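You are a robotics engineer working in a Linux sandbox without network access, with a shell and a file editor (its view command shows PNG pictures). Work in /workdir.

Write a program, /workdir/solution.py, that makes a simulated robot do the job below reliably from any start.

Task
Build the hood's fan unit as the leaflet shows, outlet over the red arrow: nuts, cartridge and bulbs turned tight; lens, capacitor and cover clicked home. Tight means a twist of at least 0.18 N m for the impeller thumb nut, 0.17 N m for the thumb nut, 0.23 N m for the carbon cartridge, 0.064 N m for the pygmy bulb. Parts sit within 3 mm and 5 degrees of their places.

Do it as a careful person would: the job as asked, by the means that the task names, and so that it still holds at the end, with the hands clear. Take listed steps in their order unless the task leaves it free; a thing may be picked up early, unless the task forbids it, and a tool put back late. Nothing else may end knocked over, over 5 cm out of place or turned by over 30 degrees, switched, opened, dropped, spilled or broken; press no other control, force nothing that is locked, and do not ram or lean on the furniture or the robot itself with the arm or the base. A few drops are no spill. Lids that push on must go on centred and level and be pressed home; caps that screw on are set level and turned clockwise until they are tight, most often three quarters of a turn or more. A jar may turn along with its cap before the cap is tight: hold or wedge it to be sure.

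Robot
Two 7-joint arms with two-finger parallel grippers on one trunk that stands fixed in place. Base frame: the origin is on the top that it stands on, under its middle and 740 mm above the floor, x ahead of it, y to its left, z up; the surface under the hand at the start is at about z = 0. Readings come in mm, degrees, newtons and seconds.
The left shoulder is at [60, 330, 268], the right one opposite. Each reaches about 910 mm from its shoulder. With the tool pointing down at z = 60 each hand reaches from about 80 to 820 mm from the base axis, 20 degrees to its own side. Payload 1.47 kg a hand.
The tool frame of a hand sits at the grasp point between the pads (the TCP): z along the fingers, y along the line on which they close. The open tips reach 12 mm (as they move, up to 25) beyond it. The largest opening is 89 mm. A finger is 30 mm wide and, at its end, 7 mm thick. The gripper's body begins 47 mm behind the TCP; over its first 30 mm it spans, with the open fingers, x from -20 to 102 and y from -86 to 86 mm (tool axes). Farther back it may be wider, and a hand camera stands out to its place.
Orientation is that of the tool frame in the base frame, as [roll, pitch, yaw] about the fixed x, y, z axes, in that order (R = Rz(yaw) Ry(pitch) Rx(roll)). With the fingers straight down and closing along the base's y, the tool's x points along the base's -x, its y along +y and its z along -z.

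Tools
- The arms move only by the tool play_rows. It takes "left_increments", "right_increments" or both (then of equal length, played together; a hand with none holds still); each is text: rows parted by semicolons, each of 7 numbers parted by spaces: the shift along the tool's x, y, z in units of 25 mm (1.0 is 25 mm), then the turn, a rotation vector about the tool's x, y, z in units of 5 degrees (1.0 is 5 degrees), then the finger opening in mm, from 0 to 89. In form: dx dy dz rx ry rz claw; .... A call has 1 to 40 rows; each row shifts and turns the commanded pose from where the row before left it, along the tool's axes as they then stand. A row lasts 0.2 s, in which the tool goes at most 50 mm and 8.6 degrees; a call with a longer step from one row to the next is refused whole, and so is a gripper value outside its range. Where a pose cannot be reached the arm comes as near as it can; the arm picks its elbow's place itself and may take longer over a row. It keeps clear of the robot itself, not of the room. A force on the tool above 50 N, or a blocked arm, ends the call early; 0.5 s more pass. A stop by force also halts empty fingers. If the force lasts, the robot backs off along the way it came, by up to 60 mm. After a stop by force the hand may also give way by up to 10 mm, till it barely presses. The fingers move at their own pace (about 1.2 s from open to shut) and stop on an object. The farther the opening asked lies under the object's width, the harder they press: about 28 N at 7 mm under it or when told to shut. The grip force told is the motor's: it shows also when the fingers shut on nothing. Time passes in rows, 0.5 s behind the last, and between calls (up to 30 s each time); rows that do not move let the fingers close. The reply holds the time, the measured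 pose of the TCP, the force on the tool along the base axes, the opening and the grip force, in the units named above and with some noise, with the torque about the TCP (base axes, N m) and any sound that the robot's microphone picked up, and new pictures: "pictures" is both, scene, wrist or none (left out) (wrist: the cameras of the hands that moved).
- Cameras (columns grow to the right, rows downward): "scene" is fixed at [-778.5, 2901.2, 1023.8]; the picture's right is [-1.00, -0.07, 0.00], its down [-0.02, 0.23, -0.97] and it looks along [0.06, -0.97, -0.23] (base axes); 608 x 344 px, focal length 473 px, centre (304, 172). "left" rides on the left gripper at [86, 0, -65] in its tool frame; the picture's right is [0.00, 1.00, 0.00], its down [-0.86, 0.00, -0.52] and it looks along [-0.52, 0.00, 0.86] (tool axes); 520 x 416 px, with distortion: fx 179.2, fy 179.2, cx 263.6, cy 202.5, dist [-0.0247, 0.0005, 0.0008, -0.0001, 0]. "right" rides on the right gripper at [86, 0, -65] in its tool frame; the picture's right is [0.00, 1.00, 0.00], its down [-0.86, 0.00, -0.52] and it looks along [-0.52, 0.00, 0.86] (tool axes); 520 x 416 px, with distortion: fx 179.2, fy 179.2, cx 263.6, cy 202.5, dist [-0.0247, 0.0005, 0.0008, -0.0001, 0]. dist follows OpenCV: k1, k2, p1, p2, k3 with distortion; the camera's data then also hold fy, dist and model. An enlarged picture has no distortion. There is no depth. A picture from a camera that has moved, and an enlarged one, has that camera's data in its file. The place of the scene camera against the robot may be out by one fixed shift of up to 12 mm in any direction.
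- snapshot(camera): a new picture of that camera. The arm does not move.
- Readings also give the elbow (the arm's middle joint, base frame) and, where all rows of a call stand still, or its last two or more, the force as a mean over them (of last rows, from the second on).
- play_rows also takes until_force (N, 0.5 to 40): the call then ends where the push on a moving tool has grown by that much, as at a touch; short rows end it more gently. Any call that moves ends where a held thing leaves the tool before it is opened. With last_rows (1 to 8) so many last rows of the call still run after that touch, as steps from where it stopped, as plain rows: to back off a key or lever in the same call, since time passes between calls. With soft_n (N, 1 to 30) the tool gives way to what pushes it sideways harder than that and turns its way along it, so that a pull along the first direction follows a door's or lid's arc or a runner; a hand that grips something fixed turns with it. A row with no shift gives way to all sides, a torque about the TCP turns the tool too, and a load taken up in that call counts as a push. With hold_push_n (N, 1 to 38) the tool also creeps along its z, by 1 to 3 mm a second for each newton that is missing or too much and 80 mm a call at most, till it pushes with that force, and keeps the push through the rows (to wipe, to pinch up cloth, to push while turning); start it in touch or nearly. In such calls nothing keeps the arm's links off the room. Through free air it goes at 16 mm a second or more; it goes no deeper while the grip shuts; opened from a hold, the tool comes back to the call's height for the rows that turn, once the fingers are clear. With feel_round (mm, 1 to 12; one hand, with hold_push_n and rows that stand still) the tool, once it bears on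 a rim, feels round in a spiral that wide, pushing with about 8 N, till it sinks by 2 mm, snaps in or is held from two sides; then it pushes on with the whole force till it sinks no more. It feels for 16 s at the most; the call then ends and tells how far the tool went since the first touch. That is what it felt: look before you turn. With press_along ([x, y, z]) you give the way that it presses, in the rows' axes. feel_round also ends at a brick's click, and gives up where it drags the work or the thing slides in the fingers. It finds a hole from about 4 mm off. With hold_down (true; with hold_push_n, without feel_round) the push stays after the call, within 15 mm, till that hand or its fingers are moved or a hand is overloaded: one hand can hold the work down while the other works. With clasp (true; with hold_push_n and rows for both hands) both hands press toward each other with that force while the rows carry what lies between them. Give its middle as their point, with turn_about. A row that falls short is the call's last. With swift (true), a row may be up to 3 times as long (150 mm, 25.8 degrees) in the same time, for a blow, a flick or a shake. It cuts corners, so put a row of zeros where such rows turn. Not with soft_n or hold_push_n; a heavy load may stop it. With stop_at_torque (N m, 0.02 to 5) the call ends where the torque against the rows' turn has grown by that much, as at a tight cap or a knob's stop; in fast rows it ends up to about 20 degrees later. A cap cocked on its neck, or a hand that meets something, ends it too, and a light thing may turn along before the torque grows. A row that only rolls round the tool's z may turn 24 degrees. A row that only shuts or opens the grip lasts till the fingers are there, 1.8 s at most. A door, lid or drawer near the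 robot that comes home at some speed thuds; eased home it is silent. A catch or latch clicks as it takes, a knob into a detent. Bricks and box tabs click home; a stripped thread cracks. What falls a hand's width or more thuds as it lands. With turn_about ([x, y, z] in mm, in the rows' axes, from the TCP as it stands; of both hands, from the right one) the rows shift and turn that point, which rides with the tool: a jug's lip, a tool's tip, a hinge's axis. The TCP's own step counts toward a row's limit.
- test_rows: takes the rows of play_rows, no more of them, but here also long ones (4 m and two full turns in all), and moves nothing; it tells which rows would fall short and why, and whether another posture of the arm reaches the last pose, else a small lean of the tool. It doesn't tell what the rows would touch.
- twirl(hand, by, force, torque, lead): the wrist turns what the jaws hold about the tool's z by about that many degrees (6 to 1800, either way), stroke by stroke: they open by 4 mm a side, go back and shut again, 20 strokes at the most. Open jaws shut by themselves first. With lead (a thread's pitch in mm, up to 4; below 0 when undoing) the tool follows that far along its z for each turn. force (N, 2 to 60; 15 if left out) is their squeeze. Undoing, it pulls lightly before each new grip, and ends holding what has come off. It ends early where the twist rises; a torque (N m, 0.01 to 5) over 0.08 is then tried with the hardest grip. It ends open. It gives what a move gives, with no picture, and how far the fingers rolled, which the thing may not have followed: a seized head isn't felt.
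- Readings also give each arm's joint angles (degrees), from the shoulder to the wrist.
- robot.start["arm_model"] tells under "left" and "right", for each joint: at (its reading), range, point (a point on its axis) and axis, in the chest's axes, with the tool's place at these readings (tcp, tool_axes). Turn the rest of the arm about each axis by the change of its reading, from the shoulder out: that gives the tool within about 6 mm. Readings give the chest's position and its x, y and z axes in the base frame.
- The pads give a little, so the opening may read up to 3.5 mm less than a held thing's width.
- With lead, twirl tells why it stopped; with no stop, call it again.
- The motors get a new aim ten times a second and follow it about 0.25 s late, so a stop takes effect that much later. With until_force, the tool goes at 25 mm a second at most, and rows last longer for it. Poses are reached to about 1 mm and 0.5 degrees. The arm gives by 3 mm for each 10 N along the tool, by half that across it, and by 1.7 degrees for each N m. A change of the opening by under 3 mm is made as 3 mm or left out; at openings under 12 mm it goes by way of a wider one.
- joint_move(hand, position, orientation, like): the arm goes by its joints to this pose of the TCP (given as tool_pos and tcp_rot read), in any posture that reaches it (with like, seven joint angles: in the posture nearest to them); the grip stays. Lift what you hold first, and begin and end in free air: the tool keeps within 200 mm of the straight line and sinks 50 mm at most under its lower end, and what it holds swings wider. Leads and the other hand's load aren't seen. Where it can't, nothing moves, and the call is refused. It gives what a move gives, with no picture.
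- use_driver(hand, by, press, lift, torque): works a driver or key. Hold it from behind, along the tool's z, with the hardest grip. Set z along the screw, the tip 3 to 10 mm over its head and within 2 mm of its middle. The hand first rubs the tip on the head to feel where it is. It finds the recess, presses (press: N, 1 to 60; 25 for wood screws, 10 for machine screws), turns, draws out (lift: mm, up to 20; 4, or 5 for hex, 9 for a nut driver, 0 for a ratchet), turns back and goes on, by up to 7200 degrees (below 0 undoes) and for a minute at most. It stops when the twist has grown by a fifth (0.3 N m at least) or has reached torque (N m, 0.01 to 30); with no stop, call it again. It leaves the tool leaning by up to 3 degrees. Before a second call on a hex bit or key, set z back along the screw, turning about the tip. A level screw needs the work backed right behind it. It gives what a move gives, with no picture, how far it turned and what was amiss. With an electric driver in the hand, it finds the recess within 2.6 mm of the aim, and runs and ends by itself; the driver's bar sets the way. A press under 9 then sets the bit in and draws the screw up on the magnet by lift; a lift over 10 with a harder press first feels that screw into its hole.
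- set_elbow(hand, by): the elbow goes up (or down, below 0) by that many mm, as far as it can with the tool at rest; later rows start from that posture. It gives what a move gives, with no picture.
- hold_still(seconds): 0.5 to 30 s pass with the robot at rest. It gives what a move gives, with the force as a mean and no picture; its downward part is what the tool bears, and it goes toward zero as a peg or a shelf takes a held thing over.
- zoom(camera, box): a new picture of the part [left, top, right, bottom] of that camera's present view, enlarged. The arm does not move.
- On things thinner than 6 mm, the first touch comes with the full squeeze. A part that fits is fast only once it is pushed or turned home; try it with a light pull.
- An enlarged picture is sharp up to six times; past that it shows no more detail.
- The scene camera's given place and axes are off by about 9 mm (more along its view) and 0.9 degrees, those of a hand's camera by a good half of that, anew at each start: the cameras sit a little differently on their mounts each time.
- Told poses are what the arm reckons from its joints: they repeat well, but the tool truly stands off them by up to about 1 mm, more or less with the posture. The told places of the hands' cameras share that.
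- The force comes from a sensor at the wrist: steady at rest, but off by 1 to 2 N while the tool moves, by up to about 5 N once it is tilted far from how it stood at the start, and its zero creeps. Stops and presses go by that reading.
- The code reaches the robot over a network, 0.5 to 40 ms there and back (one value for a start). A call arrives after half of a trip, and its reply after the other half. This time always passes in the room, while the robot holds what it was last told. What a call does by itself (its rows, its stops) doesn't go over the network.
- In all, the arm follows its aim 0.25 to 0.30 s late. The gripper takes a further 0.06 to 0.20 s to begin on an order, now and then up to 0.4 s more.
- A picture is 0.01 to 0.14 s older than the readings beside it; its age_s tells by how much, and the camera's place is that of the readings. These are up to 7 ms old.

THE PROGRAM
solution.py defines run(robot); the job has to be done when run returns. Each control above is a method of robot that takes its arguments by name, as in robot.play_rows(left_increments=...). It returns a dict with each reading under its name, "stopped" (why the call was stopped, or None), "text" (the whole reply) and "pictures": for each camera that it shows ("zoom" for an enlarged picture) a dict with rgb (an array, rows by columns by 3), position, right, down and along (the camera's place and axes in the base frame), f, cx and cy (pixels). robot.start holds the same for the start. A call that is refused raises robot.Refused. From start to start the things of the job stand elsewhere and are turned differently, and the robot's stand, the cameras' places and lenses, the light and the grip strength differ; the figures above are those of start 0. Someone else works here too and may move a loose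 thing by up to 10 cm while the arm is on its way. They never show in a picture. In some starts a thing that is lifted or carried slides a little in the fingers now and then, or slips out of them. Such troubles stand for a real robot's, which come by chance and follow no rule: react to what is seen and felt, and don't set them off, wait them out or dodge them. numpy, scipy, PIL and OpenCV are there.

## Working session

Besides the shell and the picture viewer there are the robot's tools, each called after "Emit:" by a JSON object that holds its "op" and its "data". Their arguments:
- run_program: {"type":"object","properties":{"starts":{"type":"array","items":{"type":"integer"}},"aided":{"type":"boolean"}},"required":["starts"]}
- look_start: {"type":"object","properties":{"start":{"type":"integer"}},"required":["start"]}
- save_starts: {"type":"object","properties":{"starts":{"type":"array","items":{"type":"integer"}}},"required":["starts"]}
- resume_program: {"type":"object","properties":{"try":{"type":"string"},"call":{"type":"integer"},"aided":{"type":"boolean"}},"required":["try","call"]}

Start 0 reads:
clock: 0.0
left_tool_pos: [68.1, 730.8, 309.7]
left_tcp_rot: [-180.0, 0.0, 180.0]
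left_ft_force: [0.0, 0.0, 0.0]
left_ft_torque: [0.0, 0.0, 0.0]
left_width: 88.8
left_grasp_force: 0.1
left_joint angles: [-87.7, -15.2, -1.0, 119.3, -0.3, 75.9, 91.4]
left_elbow: [58.0, 304.1, 564.9]
right_tool_pos: [387.8, 55.9, 309.4]
right_tcp_rot: [180.0, 0.1, -180.0]
right_ft_force: [0.0, 0.0, 0.0]
right_ft_torque: [0.0, 0.0, 0.0]
right_width: 88.8
right_grasp_force: 0.0
right_joint angles: [43.6, 5.2, 6.5, 97.4, -0.7, 77.3, -129.9]
right_elbow: [113.0, -272.1, 555.0]
chest position: [0.0, -0.0, 268.1]
chest axes: [[1.0, 0.0, 0.0], [0.0, 1.0, 0.0], [0.0, 0.0, 1.0]]
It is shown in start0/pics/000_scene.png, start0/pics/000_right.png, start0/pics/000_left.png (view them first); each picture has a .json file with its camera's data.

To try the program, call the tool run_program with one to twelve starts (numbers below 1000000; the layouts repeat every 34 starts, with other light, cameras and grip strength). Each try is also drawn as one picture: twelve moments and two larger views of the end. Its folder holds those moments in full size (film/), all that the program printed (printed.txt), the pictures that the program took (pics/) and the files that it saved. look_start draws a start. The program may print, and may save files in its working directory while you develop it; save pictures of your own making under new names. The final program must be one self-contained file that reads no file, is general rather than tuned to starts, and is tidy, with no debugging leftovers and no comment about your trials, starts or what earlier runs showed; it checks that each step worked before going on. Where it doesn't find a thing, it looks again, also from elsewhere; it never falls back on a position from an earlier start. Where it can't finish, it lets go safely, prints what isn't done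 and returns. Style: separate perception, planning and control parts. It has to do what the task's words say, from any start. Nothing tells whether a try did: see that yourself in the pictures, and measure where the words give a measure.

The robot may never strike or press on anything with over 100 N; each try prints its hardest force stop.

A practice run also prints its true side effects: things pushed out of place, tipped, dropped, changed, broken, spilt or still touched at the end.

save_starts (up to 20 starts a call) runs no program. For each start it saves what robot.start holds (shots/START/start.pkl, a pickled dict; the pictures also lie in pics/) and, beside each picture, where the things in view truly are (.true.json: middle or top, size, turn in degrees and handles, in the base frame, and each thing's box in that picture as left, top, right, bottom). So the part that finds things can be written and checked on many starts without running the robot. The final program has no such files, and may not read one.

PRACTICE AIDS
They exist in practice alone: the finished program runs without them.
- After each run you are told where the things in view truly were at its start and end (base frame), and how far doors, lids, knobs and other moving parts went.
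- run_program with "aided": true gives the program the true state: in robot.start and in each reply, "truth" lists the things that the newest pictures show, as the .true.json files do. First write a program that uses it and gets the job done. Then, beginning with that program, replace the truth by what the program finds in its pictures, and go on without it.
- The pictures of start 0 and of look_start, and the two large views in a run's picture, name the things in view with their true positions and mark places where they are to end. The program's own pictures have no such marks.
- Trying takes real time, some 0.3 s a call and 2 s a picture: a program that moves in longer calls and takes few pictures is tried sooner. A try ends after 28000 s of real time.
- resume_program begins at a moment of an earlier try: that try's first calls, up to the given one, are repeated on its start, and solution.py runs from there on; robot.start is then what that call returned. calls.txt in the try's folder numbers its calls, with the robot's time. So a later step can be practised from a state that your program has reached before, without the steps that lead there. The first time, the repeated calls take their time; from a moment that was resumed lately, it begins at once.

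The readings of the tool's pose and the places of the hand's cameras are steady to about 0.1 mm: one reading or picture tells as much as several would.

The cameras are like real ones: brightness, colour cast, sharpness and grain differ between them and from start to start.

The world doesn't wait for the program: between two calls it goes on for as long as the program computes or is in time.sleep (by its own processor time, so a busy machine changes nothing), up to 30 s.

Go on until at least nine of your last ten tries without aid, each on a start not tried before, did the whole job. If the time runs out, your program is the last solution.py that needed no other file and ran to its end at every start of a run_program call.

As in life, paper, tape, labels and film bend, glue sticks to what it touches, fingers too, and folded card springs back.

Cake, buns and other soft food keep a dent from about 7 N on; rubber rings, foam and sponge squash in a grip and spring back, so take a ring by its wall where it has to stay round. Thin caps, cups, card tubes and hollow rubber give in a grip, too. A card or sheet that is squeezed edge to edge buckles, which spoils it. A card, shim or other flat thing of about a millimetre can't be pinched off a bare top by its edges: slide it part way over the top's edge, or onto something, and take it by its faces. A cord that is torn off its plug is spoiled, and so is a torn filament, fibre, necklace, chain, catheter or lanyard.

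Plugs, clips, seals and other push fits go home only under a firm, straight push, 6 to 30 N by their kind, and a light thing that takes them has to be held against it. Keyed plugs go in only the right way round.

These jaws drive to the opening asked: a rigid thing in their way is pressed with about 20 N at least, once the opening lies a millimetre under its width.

```bash
cd /workdir; ls -laR . | head -50; cat start0/pics/*.json; nproc; free -g; python3 -c "import cv2, scipy, numpy; print(cv2.__version__, scipy.__version__, numpy.__version__)"; python3 --version; pip list 2>/dev/null
```

```text
.:
total 16
drwxr-xr-x  4 agent agent 4096 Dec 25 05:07 .
drwxr-xr-x 22 root  root  4096 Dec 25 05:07 ..
drwxr-xr-x  2 agent agent 4096 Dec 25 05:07 pics
drwxr-xr-x  3 agent agent 4096 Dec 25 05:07 start0

./pics:
total 8
drwxr-xr-x 2 agent agent 4096 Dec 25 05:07 .
drwxr-xr-x 4 agent agent 4096 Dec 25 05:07 ..

./start0:
total 12
drwxr-xr-x 3 agent agent 4096 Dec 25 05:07 .
drwxr-xr-x 4 agent agent 4096 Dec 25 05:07 ..
drwxr-xr-x 2 agent agent 4096 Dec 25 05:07 pics

./start0/pics:
total 1020
drwxr-xr-x 2 agent agent   4096 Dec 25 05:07 .
drwxr-xr-x 3 agent agent   4096 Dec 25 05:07 ..
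-rw-r--r-- 1 agent agent    273 Jan  1  1970 000_left.json
-rw-r--r-- 1 agent agent 320570 Jan  1  1970 000_left.png
-rw-r--r-- 1 agent agent    269 Jan  1  1970 000_right.json
-rw-r--r-- 1 agent agent 346574 Jan  1  1970 000_right.png
-rw-r--r-- 1 agent agent    198 Jan  1  1970 000_scene.json
-rw-r--r-- 1 agent agent 349752 Jan  1  1970 000_scene.png
{"position": [-18.1, 731.5, 374.8], "right": [-0.0002, 1.0, -0.0004], "down": [0.8563, 0.0004, 0.5166], "along": [0.5166, -0.0003, -0.8563], "f": 179.2, "cx": 263.6, "cy": 202.5, "fy": 179.2, "dist": [-0.0247, 0.0005, 0.0008, -0.0001, 0], "model": "radial", "age_s": 0.032}{"position": [301.3, 55.4, 374.1], "right": [-0.0009, 1.0, -0.0002], "down": [0.855, 0.0009, 0.5187], "along": [0.5187, 0.0002, -0.855], "f": 179.2, "cx": 263.6, "cy": 202.5, "fy": 179.2, "dist": [-0.0247, 0.0005, 0.0008, -0.0001, 0], "model": "radial", "age_s": 0.046}{"position": [-778.5, 2901.2, 1023.8], "right": [-0.9978, -0.066, 0.0], "down": [-0.0151, 0.2279, -0.9736], "along": [0.0642, -0.9714, -0.2284], "f": 472.6, "cx": 304.0, "cy": 172.0, "age_s": 0.075}2
               total        used        free      shared  buff/cache   available
Mem:               3           0           3           0           0           3
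Swap:              0           0           0
4.12.0 1.16.1 2.3.5
Python 3.13.15
```

View /workdir/start0/pics/000_scene.png

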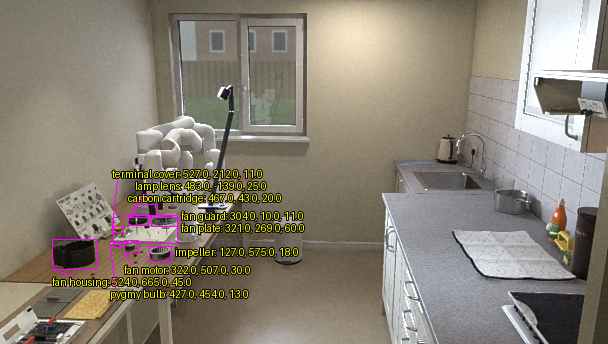

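View /workdir/start0/pics/000_right.png

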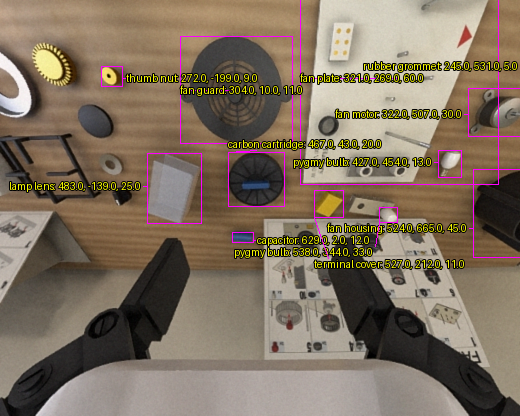

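View /workdir/start0/pics/000_left.png

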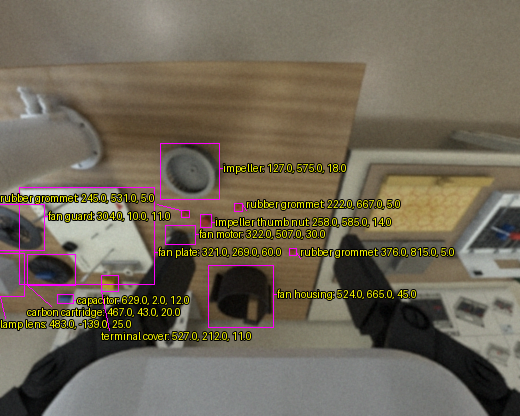

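Emit:
{"op": "save_starts", "data": {"starts": [0,1,2,3,4,5,6,7,8,9,10,11,12,13,14,15,16,17,18,19]}}

```text
shots/0: start.pkl, pics/000_scene.true.json, pics/000_right.true.json, pics/000_left.true.json
shots/1: start.pkl, pics/000_scene.true.json, pics/000_right.true.json, pics/000_left.true.json
shots/2: start.pkl, pics/000_scene.true.json, pics/000_right.true.json, pics/000_left.true.json
shots/3: start.pkl, pics/000_scene.true.json, pics/000_right.true.json, pics/000_left.true.json
shots/4: start.pkl, pics/000_scene.true.json, pics/000_right.true.json, pics/000_left.true.json
shots/5: start.pkl, pics/000_scene.true.json, pics/000_right.true.json, pics/000_left.true.json
shots/6: start.pkl, pics/000_scene.true.json, pics/000_right.true.json, pics/000_left.true.json
shots/7: start.pkl, pics/000_scene.true.json, pics/000_right.true.json, pics/000_left.true.json
shots/8: start.pkl, pics/000_scene.true.json, pics/000_right.true.json, pics/000_left.true.json
shots/9: start.pkl, pics/000_scene.true.json, pics/000_right.true.json, pics/000_left.true.json
shots/10: start.pkl, pics/000_scene.true.json, pics/000_right.true.json, pics/000_left.true.json
shots/11: start.pkl, pics/000_scene.true.json, pics/000_right.true.json, pics/000_left.true.json
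shots/12: start.pkl, pics/000_scene.true.json, pics/000_right.true.json, pics/000_left.true.json
shots/13: start.pkl, pics/000_scene.true.json, pics/000_right.true.json, pics/000_left.true.json
shots/14: start.pkl, pics/000_scene.true.json, pics/000_right.true.json, pics/000_left.true.json
shots/15: start.pkl, pics/000_scene.true.json, pics/000_right.true.json, pics/000_left.true.json
shots/16: start.pkl, pics/000_scene.true.json, pics/000_right.true.json, pics/000_left.true.json
shots/17: start.pkl, pics/000_scene.true.json, pics/000_right.true.json, pics/000_left.true.json
shots/18: start.pkl, pics/000_scene.true.json, pics/000_right.true.json, pics/000_left.true.json
shots/19: start.pkl, pics/000_scene.true.json, pics/000_right.true.json, pics/000_left.true.json
```

Emit:
{"op": "look_start", "data": {"start": 1}}

```text
clock: 0.0
left_tool_pos: [463.1, 10.2, 302.2]
left_tcp_rot: [180.0, 0.1, -180.0]
left_ft_force: [0.0, 0.0, 0.0]
left_ft_torque: [0.0, 0.0, 0.0]
left_width: 88.7
left_grasp_force: 0.2
left_joint angles: [24.1, 7.1, 15.4, 96.5, -2.0, 76.7, -140.1]
left_elbow: [132.9, 282.2, 552.9]
right_tool_pos: [395.0, -507.5, 348.2]
right_tcp_rot: [-180.0, 0.0, 180.0]
right_ft_force: [0.0, 0.0, 0.0]
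right_ft_torque: [0.0, 0.0, 0.0]
right_width: 88.7
right_grasp_force: 0.0
right_joint angles: [-67.3, -23.2, 31.3, 116.2, 11.9, 84.1, 140.7]
right_elbow: [56.9, -251.0, 555.1]
chest position: [-0.0, 0.0, 268.1]
chest axes: [[1.0, 0.0, 0.0], [0.0, 1.0, 0.0], [0.0, 0.0, 1.0]]
pictures: runs/002_start1/pics/000_scene.png, runs/002_start1/pics/000_right.png, runs/002_start1/pics/000_left.png
```

```bash
cd /workdir; ls shots/0 shots/0/pics; cat shots/0/pics/000_scene.true.json; echo; cat shots/0/pics/000_right.true.json; echo; cat shots/0/pics/000_left.true.json; python3 -c "
import pickle
d=pickle.load(open('shots/0/start.pkl','rb'))
for k,v in d.items():
    if k=='pictures':
        for c,p in v.items(): print(c,{a:(b if a!='rgb' else b.shape) for a,b in p.items()})
    else: print(k,v)
"
```

```text
shots/0:
pics
start.pkl

shots/0/pics:
000_left.json
000_left.png
000_left.true.json
000_right.json
000_right.png
000_right.true.json
000_scene.json
000_scene.png
000_scene.true.json
{"time_s": 0.0, "things": [{"name": "fan plate", "centre": [321.0, 269.0, 60.0], "size": [300.0, 250.0, 120.0], "yaw": 1.0, "tilt": 0, "foot_top_z": [0.0, 120.0], "box": [113, 217, 177, 243]}, {"name": "rubber grommet", "centre": [245.0, 531.0, 5.0], "size": [18.0, 17.0, 9.0], "yaw": 72.0, "tilt": 0, "foot_top_z": [0.0, 9.0]}, {"name": "rubber grommet", "centre": [222.0, 667.0, 5.0], "size": [18.0, 17.0, 9.0], "yaw": -94.0, "tilt": 0, "foot_top_z": [0.0, 9.0]}, {"name": "rubber grommet", "centre": [376.0, 815.0, 5.0], "size": [18.0, 17.0, 9.0], "yaw": -57.0, "tilt": 0, "foot_top_z": [0.0, 9.0]}, {"name": "fan motor", "centre": [322.0, 507.0, 30.0], "size": [80.0, 72.0, 60.0], "yaw": 9.0, "tilt": 0, "foot_top_z": [0.0, 60.0], "box": [124, 240, 138, 253]}, {"name": "impeller", "centre": [127.0, 575.0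, 18.0], "size": [110.0, 110.0, 36.0], "yaw": -86.0, "tilt": 0, "foot_top_z": [0.0, 36.0], "box": [149, 246, 171, 261]}, {"name": "fan housing", "centre": [524.0, 665.0, 45.0], "size": [196.0, 167.0, 90.0], "yaw": -110.0, "tilt": 0, "foot_top_z": [0.0, 90.0], "box": [52, 239, 96, 269]}, {"name": "fan guard", "centre": [304.0, 10.0, 11.0], "size": [200.0, 164.0, 22.0], "yaw": -90.0, "tilt": 0, "foot_top_z": [0.0, 22.0], "box": [151, 215, 177, 226]}, {"name": "impeller thumb nut", "centre": [258.0, 585.0, 14.0], "size": [26.0, 26.0, 28.0], "yaw": -91.0, "tilt": 0, "foot_top_z": [0.0, 28.0]}, {"name": "thumb nut", "centre": [272.0, -199.0, 9.0], "size": [25.0, 25.0, 17.0], "yaw": 161.0, "tilt": 0, "foot_top_z": [0.0, 17.0]}, {"name": "carbon cartridge", "centre": [467.0, 43.0, 20.0], "size": [120.0, 117.0, 40.0], "yaw": -88.0, "tilt": 0, "foot_top_z": [0.0, 40.0], "box": [128, 215, 148, 225]}, {"name": "pygmy bulb", "centre": [538.0, 344.0, 33.0], "size": [26.0, 26.0, 57.0], "yaw": -100.0, "tilt": 0, "foot_top_z": [4.0, 61.0]}, {"name": "pygmy bulb", "centre": [427.0, 454.0, 13.0], "size": [26.0, 26.0, 57.0], "yaw": 0.0, "tilt": 90, "foot_top_z": [0.0, 26.0], "box": [110, 242, 121, 247]}, {"name": "lamp lens", "centre": [483.0, -139.0, 25.0], "size": [50.0, 130.0, 76.0], "yaw": -114.0, "tilt": 90, "foot_top_z": [0.0, 50.0], "box": [135, 204, 157, 215]}, {"name": "capacitor", "centre": [629.0, 2.0, 12.0], "size": [25.0, 25.0, 52.0], "yaw": 85.0, "tilt": 90, "foot_top_z": [0.0, 25.0]}, {"name": "terminal cover", "centre": [527.0, 212.0, 11.0], "size": [54.0, 38.0, 22.0], "yaw": 155.0, "tilt": 0, "foot_top_z": [0.0, 22.0], "box": [112, 226, 123, 232]}]}
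{"time_s": 0.0, "things": [{"name": "fan plate", "centre": [321.0, 269.0, 60.0], "size": [300.0, 250.0, 120.0], "yaw": 1.0, "tilt": 0, "foot_top_z": [0.0, 120.0], "box": [300, -24, 498, 184]}, {"name": "rubber grommet", "centre": [245.0, 531.0, 5.0], "size": [18.0, 17.0, 9.0], "yaw": 72.0, "tilt": 0, "foot_top_z": [0.0, 9.0], "box": [526, 57, 536, 70]}, {"name": "rubber grommet", "centre": [222.0, 667.0, 5.0], "size": [18.0, 17.0, 9.0], "yaw": -94.0, "tilt": 0, "foot_top_z": [0.0, 9.0]}, {"name": "rubber grommet", "centre": [376.0, 815.0, 5.0], "size": [18.0, 17.0, 9.0], "yaw": -57.0, "tilt": 0, "foot_top_z": [0.0, 9.0]}, {"name": "fan motor", "centre": [322.0, 507.0, 30.0], "size": [80.0, 72.0, 60.0], "yaw": 9.0, "tilt": 0, "foot_top_z": [0.0, 60.0], "box": [468, 88, 528, 136]}, {"name": "impeller", "centre": [127.0, 575.0, 18.0], "size": [110.0, 110.0, 36.0], "yaw": -86.0, "tilt": 0, "foot_top_z": [0.0, 36.0]}, {"name": "fan housing", "centre": [524.0, 665.0, 45.0], "size": [196.0, 167.0, 90.0], "yaw": -110.0, "tilt": 0, "foot_top_z": [0.0, 90.0], "box": [473, 169, 541, 257]}, {"name": "fan guard", "centre": [304.0, 10.0, 11.0], "size": [200.0, 164.0, 22.0], "yaw": -90.0, "tilt": 0, "foot_top_z": [0.0, 22.0], "box": [180, 36, 292, 143]}, {"name": "impeller thumb nut", "centre": [258.0, 585.0, 14.0], "size": [26.0, 26.0, 28.0], "yaw": -91.0, "tilt": 0, "foot_top_z": [0.0, 28.0]}, {"name": "thumb nut", "centre": [272.0, -199.0, 9.0], "size": [25.0, 25.0, 17.0], "yaw": 161.0, "tilt": 0, "foot_top_z": [0.0, 17.0], "box": [101, 66, 122, 86]}, {"name": "carbon cartridge", "centre": [467.0, 43.0, 20.0], "size": [120.0, 117.0, 40.0], "yaw": -88.0, "tilt": 0, "foot_top_z": [0.0, 40.0], "box": [228, 152, 284, 206]}, {"name": "pygmy bulb", "centre": [538.0, 344.0, 33.0], "size":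 [26.0, 26.0, 57.0], "yaw": -100.0, "tilt": 0, "foot_top_z": [4.0, 61.0], "box": [379, 207, 397, 222]}, {"name": "pygmy bulb", "centre": [427.0, 454.0, 13.0], "size": [26.0, 26.0, 57.0], "yaw": 0.0, "tilt": 90, "foot_top_z": [0.0, 26.0], "box": [438, 150, 461, 177]}, {"name": "lamp lens", "centre": [483.0, -139.0, 25.0], "size": [50.0, 130.0, 76.0], "yaw": -114.0, "tilt": 90, "foot_top_z": [0.0, 50.0], "box": [147, 153, 201, 223]}, {"name": "capacitor", "centre": [629.0, 2.0, 12.0], "size": [25.0, 25.0, 52.0], "yaw": 85.0, "tilt": 90, "foot_top_z": [0.0, 25.0], "box": [232, 232, 253, 242]}, {"name": "terminal cover", "centre": [527.0, 212.0, 11.0], "size": [54.0, 38.0, 22.0], "yaw": 155.0, "tilt": 0, "foot_top_z": [0.0, 22.0], "box": [314, 190, 343, 217]}]}
{"time_s": 0.0, "things": [{"name": "fan plate", "centre": [321.0, 269.0, 60.0], "size": [300.0, 250.0, 120.0], "yaw": 1.0, "tilt": 0, "foot_top_z": [0.0, 120.0], "box": [19, 187, 154, 284]}, {"name": "rubber grommet", "centre": [245.0, 531.0, 5.0], "size": [18.0, 17.0, 9.0], "yaw": 72.0, "tilt": 0, "foot_top_z": [0.0, 9.0], "box": [181, 210, 189, 217]}, {"name": "rubber grommet", "centre": [222.0, 667.0, 5.0], "size": [18.0, 17.0, 9.0], "yaw": -94.0, "tilt": 0, "foot_top_z": [0.0, 9.0], "box": [234, 203, 242, 211]}, {"name": "rubber grommet", "centre": [376.0, 815.0, 5.0], "size": [18.0, 17.0, 9.0], "yaw": -57.0, "tilt": 0, "foot_top_z": [0.0, 9.0], "box": [289, 248, 296, 255]}, {"name": "fan motor", "centre": [322.0, 507.0, 30.0], "size": [80.0, 72.0, 60.0], "yaw": 9.0, "tilt": 0, "foot_top_z": [0.0, 60.0], "box": [165, 225, 195, 244]}, {"name": "impeller", "centre": [127.0, 575.0, 18.0], "size": [110.0, 110.0, 36.0], "yaw": -86.0, "tilt": 0, "foot_top_z": [0.0, 36.0], "box": [160, 143, 219, 199]}, {"name": "fan housing",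 "centre": [524.0, 665.0, 45.0], "size": [196.0, 167.0, 90.0], "yaw": -110.0, "tilt": 0, "foot_top_z": [0.0, 90.0], "box": [208, 265, 273, 327]}, {"name": "fan guard", "centre": [304.0, 10.0, 11.0], "size": [200.0, 164.0, 22.0], "yaw": -90.0, "tilt": 0, "foot_top_z": [0.0, 22.0], "box": [-14, 204, 44, 250]}, {"name": "impeller thumb nut", "centre": [258.0, 585.0, 14.0], "size": [26.0, 26.0, 28.0], "yaw": -91.0, "tilt": 0, "foot_top_z": [0.0, 28.0], "box": [200, 214, 211, 227]}, {"name": "thumb nut", "centre": [272.0, -199.0, 9.0], "size": [25.0, 25.0, 17.0], "yaw": 161.0, "tilt": 0, "foot_top_z": [0.0, 17.0]}, {"name": "carbon cartridge", "centre": [467.0, 43.0, 20.0], "size": [120.0, 117.0, 40.0], "yaw": -88.0, "tilt": 0, "foot_top_z": [0.0, 40.0], "box": [27, 254, 75, 285]}, {"name": "pygmy bulb", "centre": [538.0, 344.0, 33.0], "size": [26.0, 26.0, 57.0], "yaw": -100.0, "tilt": 0, "foot_top_z": [4.0, 61.0]}, {"name": "pygmy bulb", "centre": [427.0, 454.0, 13.0], "size": [26.0, 26.0, 57.0], "yaw": 0.0, "tilt": 90, "foot_top_z": [0.0, 26.0]}, {"name": "lamp lens", "centre": [483.0, -139.0, 25.0], "size": [50.0, 130.0, 76.0], "yaw": -114.0, "tilt": 90, "foot_top_z": [0.0, 50.0], "box": [-14, 253, 24, 296]}, {"name": "capacitor", "centre": [629.0, 2.0, 12.0], "size": [25.0, 25.0, 52.0], "yaw": 85.0, "tilt": 90, "foot_top_z": [0.0, 25.0], "box": [57, 294, 73, 303]}, {"name": "terminal cover", "centre": [527.0, 212.0, 11.0], "size": [54.0, 38.0, 22.0], "yaw": 155.0, "tilt": 0, "foot_top_z": [0.0, 22.0], "box": [101, 275, 118, 291]}]}stopped None
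text clock: 0.0
left_tool_pos: [68.1, 730.8, 309.7]
left_tcp_rot: [-180.0, 0.0, 180.0]
left_ft_force: [0.0, 0.0, 0.0]
left_ft_torque: [0.0, 0.0, 0.0]
left_width: 88.8
left_grasp_force: 0.1
left_joint angles: [-87.7, -15.2, -1.0, 119.3, -0.3, 75.9, 91.4]
left_elbow: [58.0, 304.1, 564.9]
right_tool_pos: [387.8, 55.9, 309.4]
right_tcp_rot: [180.0, 0.1, -180.0]
right_ft_force: [0.0, 0.0, 0.0]
right_ft_torque: [0.0, 0.0, 0.0]
right_width: 88.8
right_grasp_force: 0.0
right_joint angles: [43.6, 5.2, 6.5, 97.4, -0.7, 77.3, -129.9]
right_elbow: [113.0, -272.1, 555.0]
chest position: [0.0, -0.0, 268.1]
chest axes: [[1.0, 0.0, 0.0], [0.0, 1.0, 0.0], [0.0, 0.0, 1.0]]
clock 0.0
left_tool_pos [68.1, 730.8, 309.7]
left_tcp_rot [-180.0, 0.0, 180.0]
left_ft_force [0.0, 0.0, 0.0]
left_ft_torque [0.0, 0.0, 0.0]
left_width 88.8
left_grasp_force 0.1
left_joint angles [-87.7, -15.2, -1.0, 119.3, -0.3, 75.9, 91.4]
left_elbow [58.0, 304.1, 564.9]
right_tool_pos [387.8, 55.9, 309.4]
right_tcp_rot [180.0, 0.1, -180.0]
right_ft_force [0.0, 0.0, 0.0]
right_ft_torque [0.0, 0.0, 0.0]
right_width 88.8
right_grasp_force 0.0
right_joint angles [43.6, 5.2, 6.5, 97.4, -0.7, 77.3, -129.9]
right_elbow [113.0, -272.1, 555.0]
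chest position [0.0, -0.0, 268.1]
chest axes [[1.0, 0.0, 0.0], [0.0, 1.0, 0.0], [0.0, 0.0, 1.0]]
scene {'position': array([-778.5, 2901.2, 1023.8]), 'right': array([-0.9978, -0.066 ,  0.    ]), 'down': array([-0.0151,  0.2279, -0.9736]), 'along': array([ 0.0642, -0.9714, -0.2284]), 'f': 472.6, 'cx': 304.0, 'cy': 172.0, 'age_s': 0.075, 'rgb': (344, 608, 3)}
right {'position': array([301.3,  55.4, 374.1]), 'right': array([-9.e-04,  1.e+00, -2.e-04]), 'down': array([0.855 , 0.0009, 0.5187]), 'along': array([ 5.187e-01,  2.000e-04, -8.550e-01]), 'f': 179.2, 'cx': 263.6, 'cy': 202.5, 'fy': 179.2, 'dist': array([-0.0247,  0.0005,  0.0008, -0.0001,  0.    ]), 'model': 'radial', 'age_s': 0.046, 'rgb': (416, 520, 3)}
left {'position': array([-18.1, 731.5, 374.8]), 'right': array([-2.e-04,  1.e+00, -4.e-04]), 'down': array([8.563e-01, 4.000e-04, 5.166e-01]), 'along': array([ 5.166e-01, -3.000e-04, -8.563e-01]), 'f': 179.2, 'cx': 263.6, 'cy': 202.5, 'fy': 179.2, 'dist': array([-0.0247,  0.0005,  0.0008, -0.0001,  0.    ]), 'model': 'radial', 'age_s': 0.032, 'rgb': (416, 520, 3)}
arm_model {'left': {'at': [-87.74, -15.24, -0.98, 119.28, -0.27, 75.94, 91.37], 'range': [[-175.0, 175.0], [-116.0, 118.0], [-175.0, 175.0], [-3.0, 181.0], [-175.0, 175.0], [-95.0, 178.0], [-175.0, 175.0]], 'point': [[60.0, 330.0, 0.0], [60.0, 330.0, 0.0], [57.0, 253.0, 282.7], [58.1, 303.7, 296.5], [66.2, 654.7, 288.6], [66.2, 654.7, 288.6], [68.0, 730.7, 191.6]], 'axis': [[0.0, 0.0, -1.0], [-0.9992, 0.0395, 0.0], [0.0104, 0.2626, -0.9648], [-0.9997, 0.023, -0.0045], [-0.0234, -0.9698, 0.2427], [-0.9997, 0.0242, 0.0001], [0.0001, -0.0003, 1.0]], 'slides': [False, False, False, False, False, False, False], 'tcp': [68.0, 730.7, 41.8], 'tool_axes': [[-1.0, 0.0002, 0.0001], [0.0002, 1.0, 0.0003], [-0.0001, 0.0003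, -1.0]]}, 'right': {'at': [43.56, 5.21, 6.47, 97.39, -0.7, 77.32, -129.88], 'range': [[-175.0, 175.0], [-116.0, 118.0], [-175.0, 175.0], [-3.0, 181.0], [-175.0, 175.0], [-95.0, 178.0], [-175.0, 175.0]], 'point': [[60.0, -330.0, 0.0], [60.0, -330.0, 0.0], [79.3, -311.7, 291.8], [112.8, -271.6, 287.1], [338.6, -2.6, 288.2], [338.6, -2.6, 288.2], [387.5, 55.8, 191.4]], 'axis': [[0.0, 0.0, 1.0], [-0.6891, 0.7246, 0.0], [0.0658, 0.0625, 0.9959], [-0.766, 0.6427, 0.0102], [0.6257, 0.7491, -0.2176], [-0.7678, 0.6407, -0.0017], [0.0025, 0.0005, -1.0]], 'slides': [False, False, False, False, False, False, False], 'tcp': [387.9, 55.9, 41.6], 'tool_axes': [[-1.0, -0.0005, -0.0025], [-0.0005, 1.0, 0.0005], [0.0025, 0.0005, -1.0]]}}
```

Emit:
{"op": "save_starts", "data": {"starts": [20,21,22,23,24,25,26,27,28,29,30,31,32,33]}}

```text
shots/20: start.pkl, pics/000_scene.true.json, pics/000_right.true.json, pics/000_left.true.json
shots/21: start.pkl, pics/000_scene.true.json, pics/000_right.true.json, pics/000_left.true.json
shots/22: start.pkl, pics/000_scene.true.json, pics/000_right.true.json, pics/000_left.true.json
shots/23: start.pkl, pics/000_scene.true.json, pics/000_right.true.json, pics/000_left.true.json
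shots/24: start.pkl, pics/000_scene.true.json, pics/000_right.true.json, pics/000_left.true.json
shots/25: start.pkl, pics/000_scene.true.json, pics/000_right.true.json, pics/000_left.true.json
shots/26: start.pkl, pics/000_scene.true.json, pics/000_right.true.json, pics/000_left.true.json
shots/27: start.pkl, pics/000_scene.true.json, pics/000_right.true.json, pics/000_left.true.json
shots/28: start.pkl, pics/000_scene.true.json, pics/000_right.true.json, pics/000_left.true.json
shots/29: start.pkl, pics/000_scene.true.json, pics/000_right.true.json, pics/000_left.true.json
shots/30: start.pkl, pics/000_scene.true.json, pics/000_right.true.json, pics/000_left.true.json
shots/31: start.pkl, pics/000_scene.true.json, pics/000_right.true.json, pics/000_left.true.json
shots/32: start.pkl, pics/000_scene.true.json, pics/000_right.true.json, pics/000_left.true.json
shots/33: start.pkl, pics/000_scene.true.json, pics/000_right.true.json, pics/000_left.true.json
```

```bash
cd /workdir; mkdir -p dev; cat > dev/tab.py <<'E'
import json,pickle,collections
import numpy as np
rows=collections.defaultdict(list)
for s in range(34):
    d=pickle.load(open(f'shots/{s}/start.pkl','rb'))
    t=json.load(open(f'shots/{s}/pics/000_scene.true.json'))['things']
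    print(s,d['left_tool_pos'],d['right_tool_pos'],d['chest position'],d['left_tcp_rot'],d['right_tcp_rot'],len(t), d['pictures']['left']['f'], d['pictures']['right']['f'],d['pictures']['left']['dist'][:2], d['pictures']['scene']['position'])
    for x in t: rows[x['name']].append((s,x['centre'],x['size'],x['yaw'],x['tilt']))
for k,v in rows.items():
    print(k)
    for r in v: print('   ',*r)
E
python3 dev/tab.py > dev/tab.txt; head -34 dev/tab.txt; grep -A34 'fan plate' dev/tab.txt
```

```text
0 [68.1, 730.8, 309.7] [387.8, 55.9, 309.4] [0.0, -0.0, 268.1] [-180.0, 0.0, 180.0] [180.0, 0.1, -180.0] 16 179.2 179.2 [-0.0247  0.0005] [-778.5 2901.2 1023.8]
1 [463.1, 10.2, 302.2] [395.0, -507.5, 348.2] [-0.0, 0.0, 268.1] [180.0, 0.1, -180.0] [-180.0, 0.0, 180.0] 16 179.2 179.2 [-0.0247  0.0005] [-1295.1 -1564.   1351.5]
2 [318.2, -35.4, 405.1] [378.7, -517.3, 335.7] [-0.0, 0.0, 267.9] [-180.0, 0.0, 180.0] [-180.0, 0.0, 180.0] 16 179.2 179.2 [-0.0247  0.0005] [-698.4 2487.3  839.3]
3 [67.6, 730.5, 372.9] [319.2, 31.3, 388.1] [-0.0, 0.1, 268.1] [-180.0, 0.0, 180.0] [180.0, 0.0, 180.0] 16 179.2 179.2 [-0.0247  0.0005] [-1089.7  2846.7  1080.8]
4 [377.3, 105.8, 398.7] [340.1, -194.2, 350.8] [-0.0, 0.2, 268.1] [180.0, 0.0, -179.9] [-179.8, 0.0, -179.9] 16 179.2 179.2 [-0.0247  0.0005] [-83.2  -3.1 768.1]
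5 [410.4, 290.4, 346.0] [487.4, -91.3, 361.7] [-0.0, 0.1, 268.0] [-180.0, 0.0, -180.0] [-180.0, -0.1, 180.0] 16 179.2 179.2 [-0.0247  0.0005] [-80.3   4.9 770.9]
6 [462.9, -9.8, 363.6] [472.9, -418.9, 296.2] [0.1, 0.1, 268.1] [180.0, 0.0, -179.9] [-179.8, 0.1, -179.9] 16 179.2 179.2 [-0.0247  0.0005] [-86.4  -4.7 765.5]
7 [385.3, 70.0, 318.4] [369.9, -278.1, 300.9] [0.0, -0.0, 267.9] [180.0, 0.0, -180.0] [-180.0, 0.0, -180.0] 16 179.2 179.2 [-0.0247  0.0005] [-885.9 2446.6 1130.9]
8 [317.3, 45.5, 405.2] [363.4, -286.9, 310.6] [-0.2, 0.0, 267.9] [-180.0, 0.1, -179.9] [-180.0, 0.2, 180.0] 16 179.2 179.2 [-0.0247  0.0005] [-1403.6 -1559.4   846.2]
9 [381.4, 89.5, 399.8] [426.9, -267.1, 394.7] [0.1, -0.2, 267.9] [180.0, 0.0, 180.0] [180.0, 0.0, -179.9] 16 179.2 179.2 [-0.0247  0.0005] [-971.8 2288.4 1516.5]
10 [350.4, 174.3, 391.3] [372.1, -123.3, 313.0] [-0.1, 0.2, 268.2] [179.8, -0.1, -179.9] [-179.9, 0.0, -180.0] 16 179.2 179.2 [-0.0247  0.0005] [-81.1   2.2 770. ]
11 [319.4, -34.9, 405.3] [211.5, -700.7, 319.0] [0.1, 0.1, 268.1] [-180.0, 0.1, -179.9] [180.0, 0.0, -180.0] 16 179.2 179.2 [-0.0247  0.0005] [ -364.7 -1665.5  1327.4]
12 [319.4, 28.2, 405.2] [437.4, -438.2, 362.1] [-0.0, -0.1, 267.8] [-180.0, 0.1, -179.9] [-179.9, 0.0, -179.8] 16 179.2 179.2 [-0.0247  0.0005] [ -364.8 -1651.3  1314.7]
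13 [377.8, 105.8, 297.1] [346.8, -181.6, 401.6] [-0.1, -0.1, 268.2] [-180.0, 0.1, 179.9] [180.0, 0.0, 180.0] 16 179.2 179.2 [-0.0247  0.0005] [-85.3   7.5 766.7]
14 [68.2, 730.4, 330.5] [386.0, 62.0, 359.4] [0.1, -0.0, 268.0] [-180.0, 0.0, -179.9] [-180.0, -0.1, -180.0] 16 179.2 179.2 [-0.0247  0.0005] [-1105.9  2972.7   881.9]
15 [462.1, 21.5, 392.4] [333.6, -377.2, 392.3] [0.0, 0.2, 267.9] [-180.0, 0.0, -180.0] [-180.0, 0.0, 180.0] 16 179.2 179.2 [-0.0247  0.0005] [-1256.3 -1561.3  1287.3]
16 [366.7, 137.4, 384.0] [361.6, -150.1, 385.7] [-0.0, 0.0, 268.0] [-180.0, 0.0, -180.0] [180.0, 0.0, -180.0] 16 179.2 179.2 [-0.0247  0.0005] [-1379.3  2699.8  1497.1]
17 [363.9, 527.5, 368.9] [391.9, 8.6, 376.6] [-0.1, 0.2, 268.0] [-180.0, 0.0, 180.0] [-180.0, 0.0, 180.0] 16 179.2 179.2 [-0.0247  0.0005] [-903.2 2796.3 1080.9]
18 [382.8, 80.2, 309.9] [381.9, -260.9, 334.7] [-0.1, 0.1, 267.9] [180.0, 0.1, 179.9] [179.9, 0.0, -180.0] 16 179.2 179.2 [-0.0247  0.0005] [-84.4 -13.9 768.2]
19 [429.2, 401.9, 338.8] [462.4, -22.4, 336.6] [-0.0, 0.1, 268.0] [179.9, 0.1, 180.0] [180.0, 0.0, 180.0] 16 179.2 179.2 [-0.0247  0.0005] [-80.3  15.9 772.2]
20 [459.6, 455.3, 375.2] [388.4, 54.4, 319.9] [0.1, -0.1, 268.0] [180.0, 0.0, -180.0] [-180.0, 0.0, 179.9] 16 179.2 179.2 [-0.0247  0.0005] [-87.3  21.6 767.4]
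21 [186.0, 710.3, 344.9] [388.8, 47.6, 305.8] [0.1, 0.1, 267.9] [180.0, 0.0, 180.0] [180.0, 0.0, -179.9] 16 179.2 179.2 [-0.0247  0.0005] [-1533.1 -1067.7   974.3]
22 [236.6, 689.7, 353.7] [461.7, -25.4, 324.9] [-0.2, 0.4, 268.0] [-179.9, 0.0, -179.8] [180.0, 0.0, -179.9] 16 179.2 179.2 [-0.0247  0.0005] [-872.5 2735.8  930.9]
23 [383.4, 513.4, 304.6] [462.6, 18.4, 349.4] [-0.0, -0.1, 267.8] [-180.0, 0.0, -179.6] [180.0, 0.0, 180.0] 16 179.2 179.2 [-0.0247  0.0005] [-1034.6  2756.3  1299.8]
24 [318.4, -33.0, 397.3] [358.6, -485.8, 370.3] [0.0, -0.0, 267.9] [180.0, -0.1, 179.9] [180.0, 0.0, -180.0] 16 179.2 179.2 [-0.0247  0.0005] [-1447.4 -1605.4   991.1]
25 [428.1, 175.4, 305.8] [371.7, -123.5, 361.3] [0.1, 0.1, 268.0] [179.8, -0.1, 180.0] [-179.9, 0.1, -179.9] 16 179.2 179.2 [-0.0247  0.0005] [-80.6  -4.4 770.5]
26 [67.6, 730.8, 302.4] [384.5, 75.4, 350.7] [0.1, -0.1, 268.1] [180.0, 0.0, -180.0] [179.9, 0.0, 180.0] 16 179.2 179.2 [-0.0247  0.0005] [-705.1 2994.7  991.5]
27 [398.8, 428.1, 328.4] [390.9, 23.2, 378.3] [-0.0, -0.0, 268.0] [-180.0, 0.0, -180.0] [-179.9, 0.0, -179.9] 16 179.2 179.2 [-0.0247  0.0005] [-917.5 2903.1 1276.7]
28 [526.9, 85.7, 352.2] [347.5, -180.4, 351.4] [-0.1, -0.0, 268.1] [-180.0, 0.0, -180.0] [-180.0, 0.0, 180.0] 16 179.2 179.2 [-0.0247  0.0005] [-86.7 -16.3 766.6]
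29 [391.4, 2.1, 393.8] [342.1, -312.0, 377.0] [0.1, -0.0, 268.0] [-180.0, 0.0, -180.0] [180.0, 0.0, -179.9] 16 179.2 179.2 [-0.0247  0.0005] [-92.5 -34.2 767.1]
30 [386.7, 254.0, 331.6] [383.0, -82.6, 307.3] [-0.0, 0.1, 267.8] [180.0, 0.0, -179.9] [-180.0, 0.0, -180.0] 16 179.2 179.2 [-0.0247  0.0005] [-762.  2724.4 1231.7]
31 [384.0, 408.7, 325.2] [315.8, 52.0, 404.9] [0.1, -0.2, 268.0] [-179.9, -0.1, -179.9] [-180.0, 0.0, -179.9] 16 179.2 179.2 [-0.0247  0.0005] [-762.5 2940.   878. ]
32 [384.9, -72.2, 367.7] [370.3, -530.7, 302.4] [-0.1, 0.2, 268.0] [180.0, 0.0, 180.0] [180.0, 0.0, -180.0] 16 179.2 179.2 [-0.0247  0.0005] [-84.3 -21.6 769.8]
33 [373.3, 273.2, 331.4] [461.8, -30.2, 321.3] [0.0, 0.1, 268.1] [180.0, 0.0, 180.0] [-180.0, 0.1, -180.0] 16 179.2 179.2 [-0.0247  0.0005] [-85.5  20.7 768.6]
fan plate
    0 [321.0, 269.0, 60.0] [300.0, 250.0, 120.0] 1.0 0
    1 [337.0, -220.0, 60.0] [300.0, 250.0, 120.0] -91.0 0
    2 [344.0, -210.0, 60.0] [300.0, 250.0, 120.0] -90.0 0
    3 [344.0, 290.0, 60.0] [300.0, 250.0, 120.0] -90.0 0
    4 [350.0, -123.0, 60.0] [300.0, 250.0, 120.0] -91.0 0
    5 [328.0, -5.0, 60.0] [300.0, 250.0, 120.0] -93.0 0
    6 [344.0, -110.0, 60.0] [300.0, 250.0, 120.0] -90.0 0
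    7 [339.0, -117.0, 60.0] [300.0, 250.0, 120.0] -89.0 0
    8 [305.0, -125.0, 60.0] [300.0, 250.0, 120.0] -83.0 0
    9 [344.0, -110.0, 60.0] [300.0, 250.0, 120.0] -90.0 0
    10 [301.0, 19.0, 60.0] [300.0, 250.0, 120.0] -95.0 0
    11 [323.0, -228.0, 60.0] [300.0, 250.0, 120.0] -95.0 0
    12 [252.0, -198.0, 60.0] [300.0, 250.0, 120.0] -91.0 0
    13 [350.0, -15.0, 60.0] [300.0, 250.0, 120.0] -86.0 0
    14 [300.0, 329.0, 60.0] [300.0, 250.0, 120.0] -91.0 0
    15 [344.0, -210.0, 60.0] [300.0, 250.0, 120.0] -90.0 0
    16 [344.0, -10.0, 60.0] [300.0, 250.0, 120.0] -90.0 0
    17 [316.0, 191.0, 60.0] [300.0, 250.0, 120.0] -93.0 0
    18 [236.0, 31.0, 60.0] [300.0, 250.0, 120.0] 179.0 0
    19 [329.0, 115.0, 60.0] [300.0, 250.0, 120.0] -88.0 0
    20 [337.0, 192.0, 60.0] [300.0, 250.0, 120.0] -89.0 0
    21 [294.0, 340.0, 60.0] [300.0, 250.0, 120.0] -90.0 0
    22 [344.0, 90.0, 60.0] [300.0, 250.0, 120.0] -90.0 0
    23 [293.0, 244.0, 60.0] [300.0, 250.0, 120.0] -87.0 0
    24 [292.0, -204.0, 60.0] [300.0, 250.0, 120.0] -84.0 0
    25 [331.0, -15.0, 60.0] [300.0, 250.0, 120.0] -88.0 0
    26 [326.0, 397.0, 60.0] [300.0, 250.0, 120.0] -87.0 0
    27 [337.0, 396.0, 60.0] [300.0, 250.0, 120.0] -87.0 0
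    28 [324.0, -119.0, 60.0] [300.0, 250.0, 120.0] -92.0 0
    29 [254.0, -219.0, 60.0] [300.0, 250.0, 120.0] -93.0 0
    30 [345.0, 181.0, 60.0] [300.0, 250.0, 120.0] -90.0 0
    31 [322.0, 288.0, 60.0] [300.0, 250.0, 120.0] -88.0 0
    32 [280.0, -232.0, 60.0] [300.0, 250.0, 120.0] -1.0 0
    33 [337.0, 108.0, 60.0] [300.0, 250.0, 120.0] -91.0 0
```

```bash
cd /workdir; cat > dev/mont.py <<'E'
import sys,cv2,numpy as np
def mont(files,out,cols,scale=1.0,labels=None):
    ims=[cv2.imread(f) if isinstance(f,str) else f for f in files]
    h=max(i.shape[0] for i in ims); w=max(i.shape[1] for i in ims)
    rows=(len(ims)+cols-1)//cols
    M=np.zeros((rows*h,cols*w,3),np.uint8)
    for k,i in enumerate(ims):
        i=i.copy()
        if labels: cv2.putText(i,str(labels[k]),(3,14),0,0.5,(0,255,255),1)
        M[k//cols*h:k//cols*h+i.shape[0],k%cols*w:k%cols*w+i.shape[1]]=i
    if scale!=1: M=cv2.resize(M,None,fx=scale,fy=scale,interpolation=cv2.INTER_AREA if scale<1 else cv2.INTER_CUBIC)
    cv2.imwrite(out,M)
if __name__=='__main__':
    mont(sys.argv[4:],sys.argv[1],int(sys.argv[2]),float(sys.argv[3]),[f.split('/')[-1][:-4] for f in sys.argv[4:]])
E
mkdir -p v; python3 dev/mont.py v/a.png 3 1 shots/{1,2,3}/pics/000_right.png shots/{1,2,3}/pics/000_left.png
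```

```text
(no output)
```

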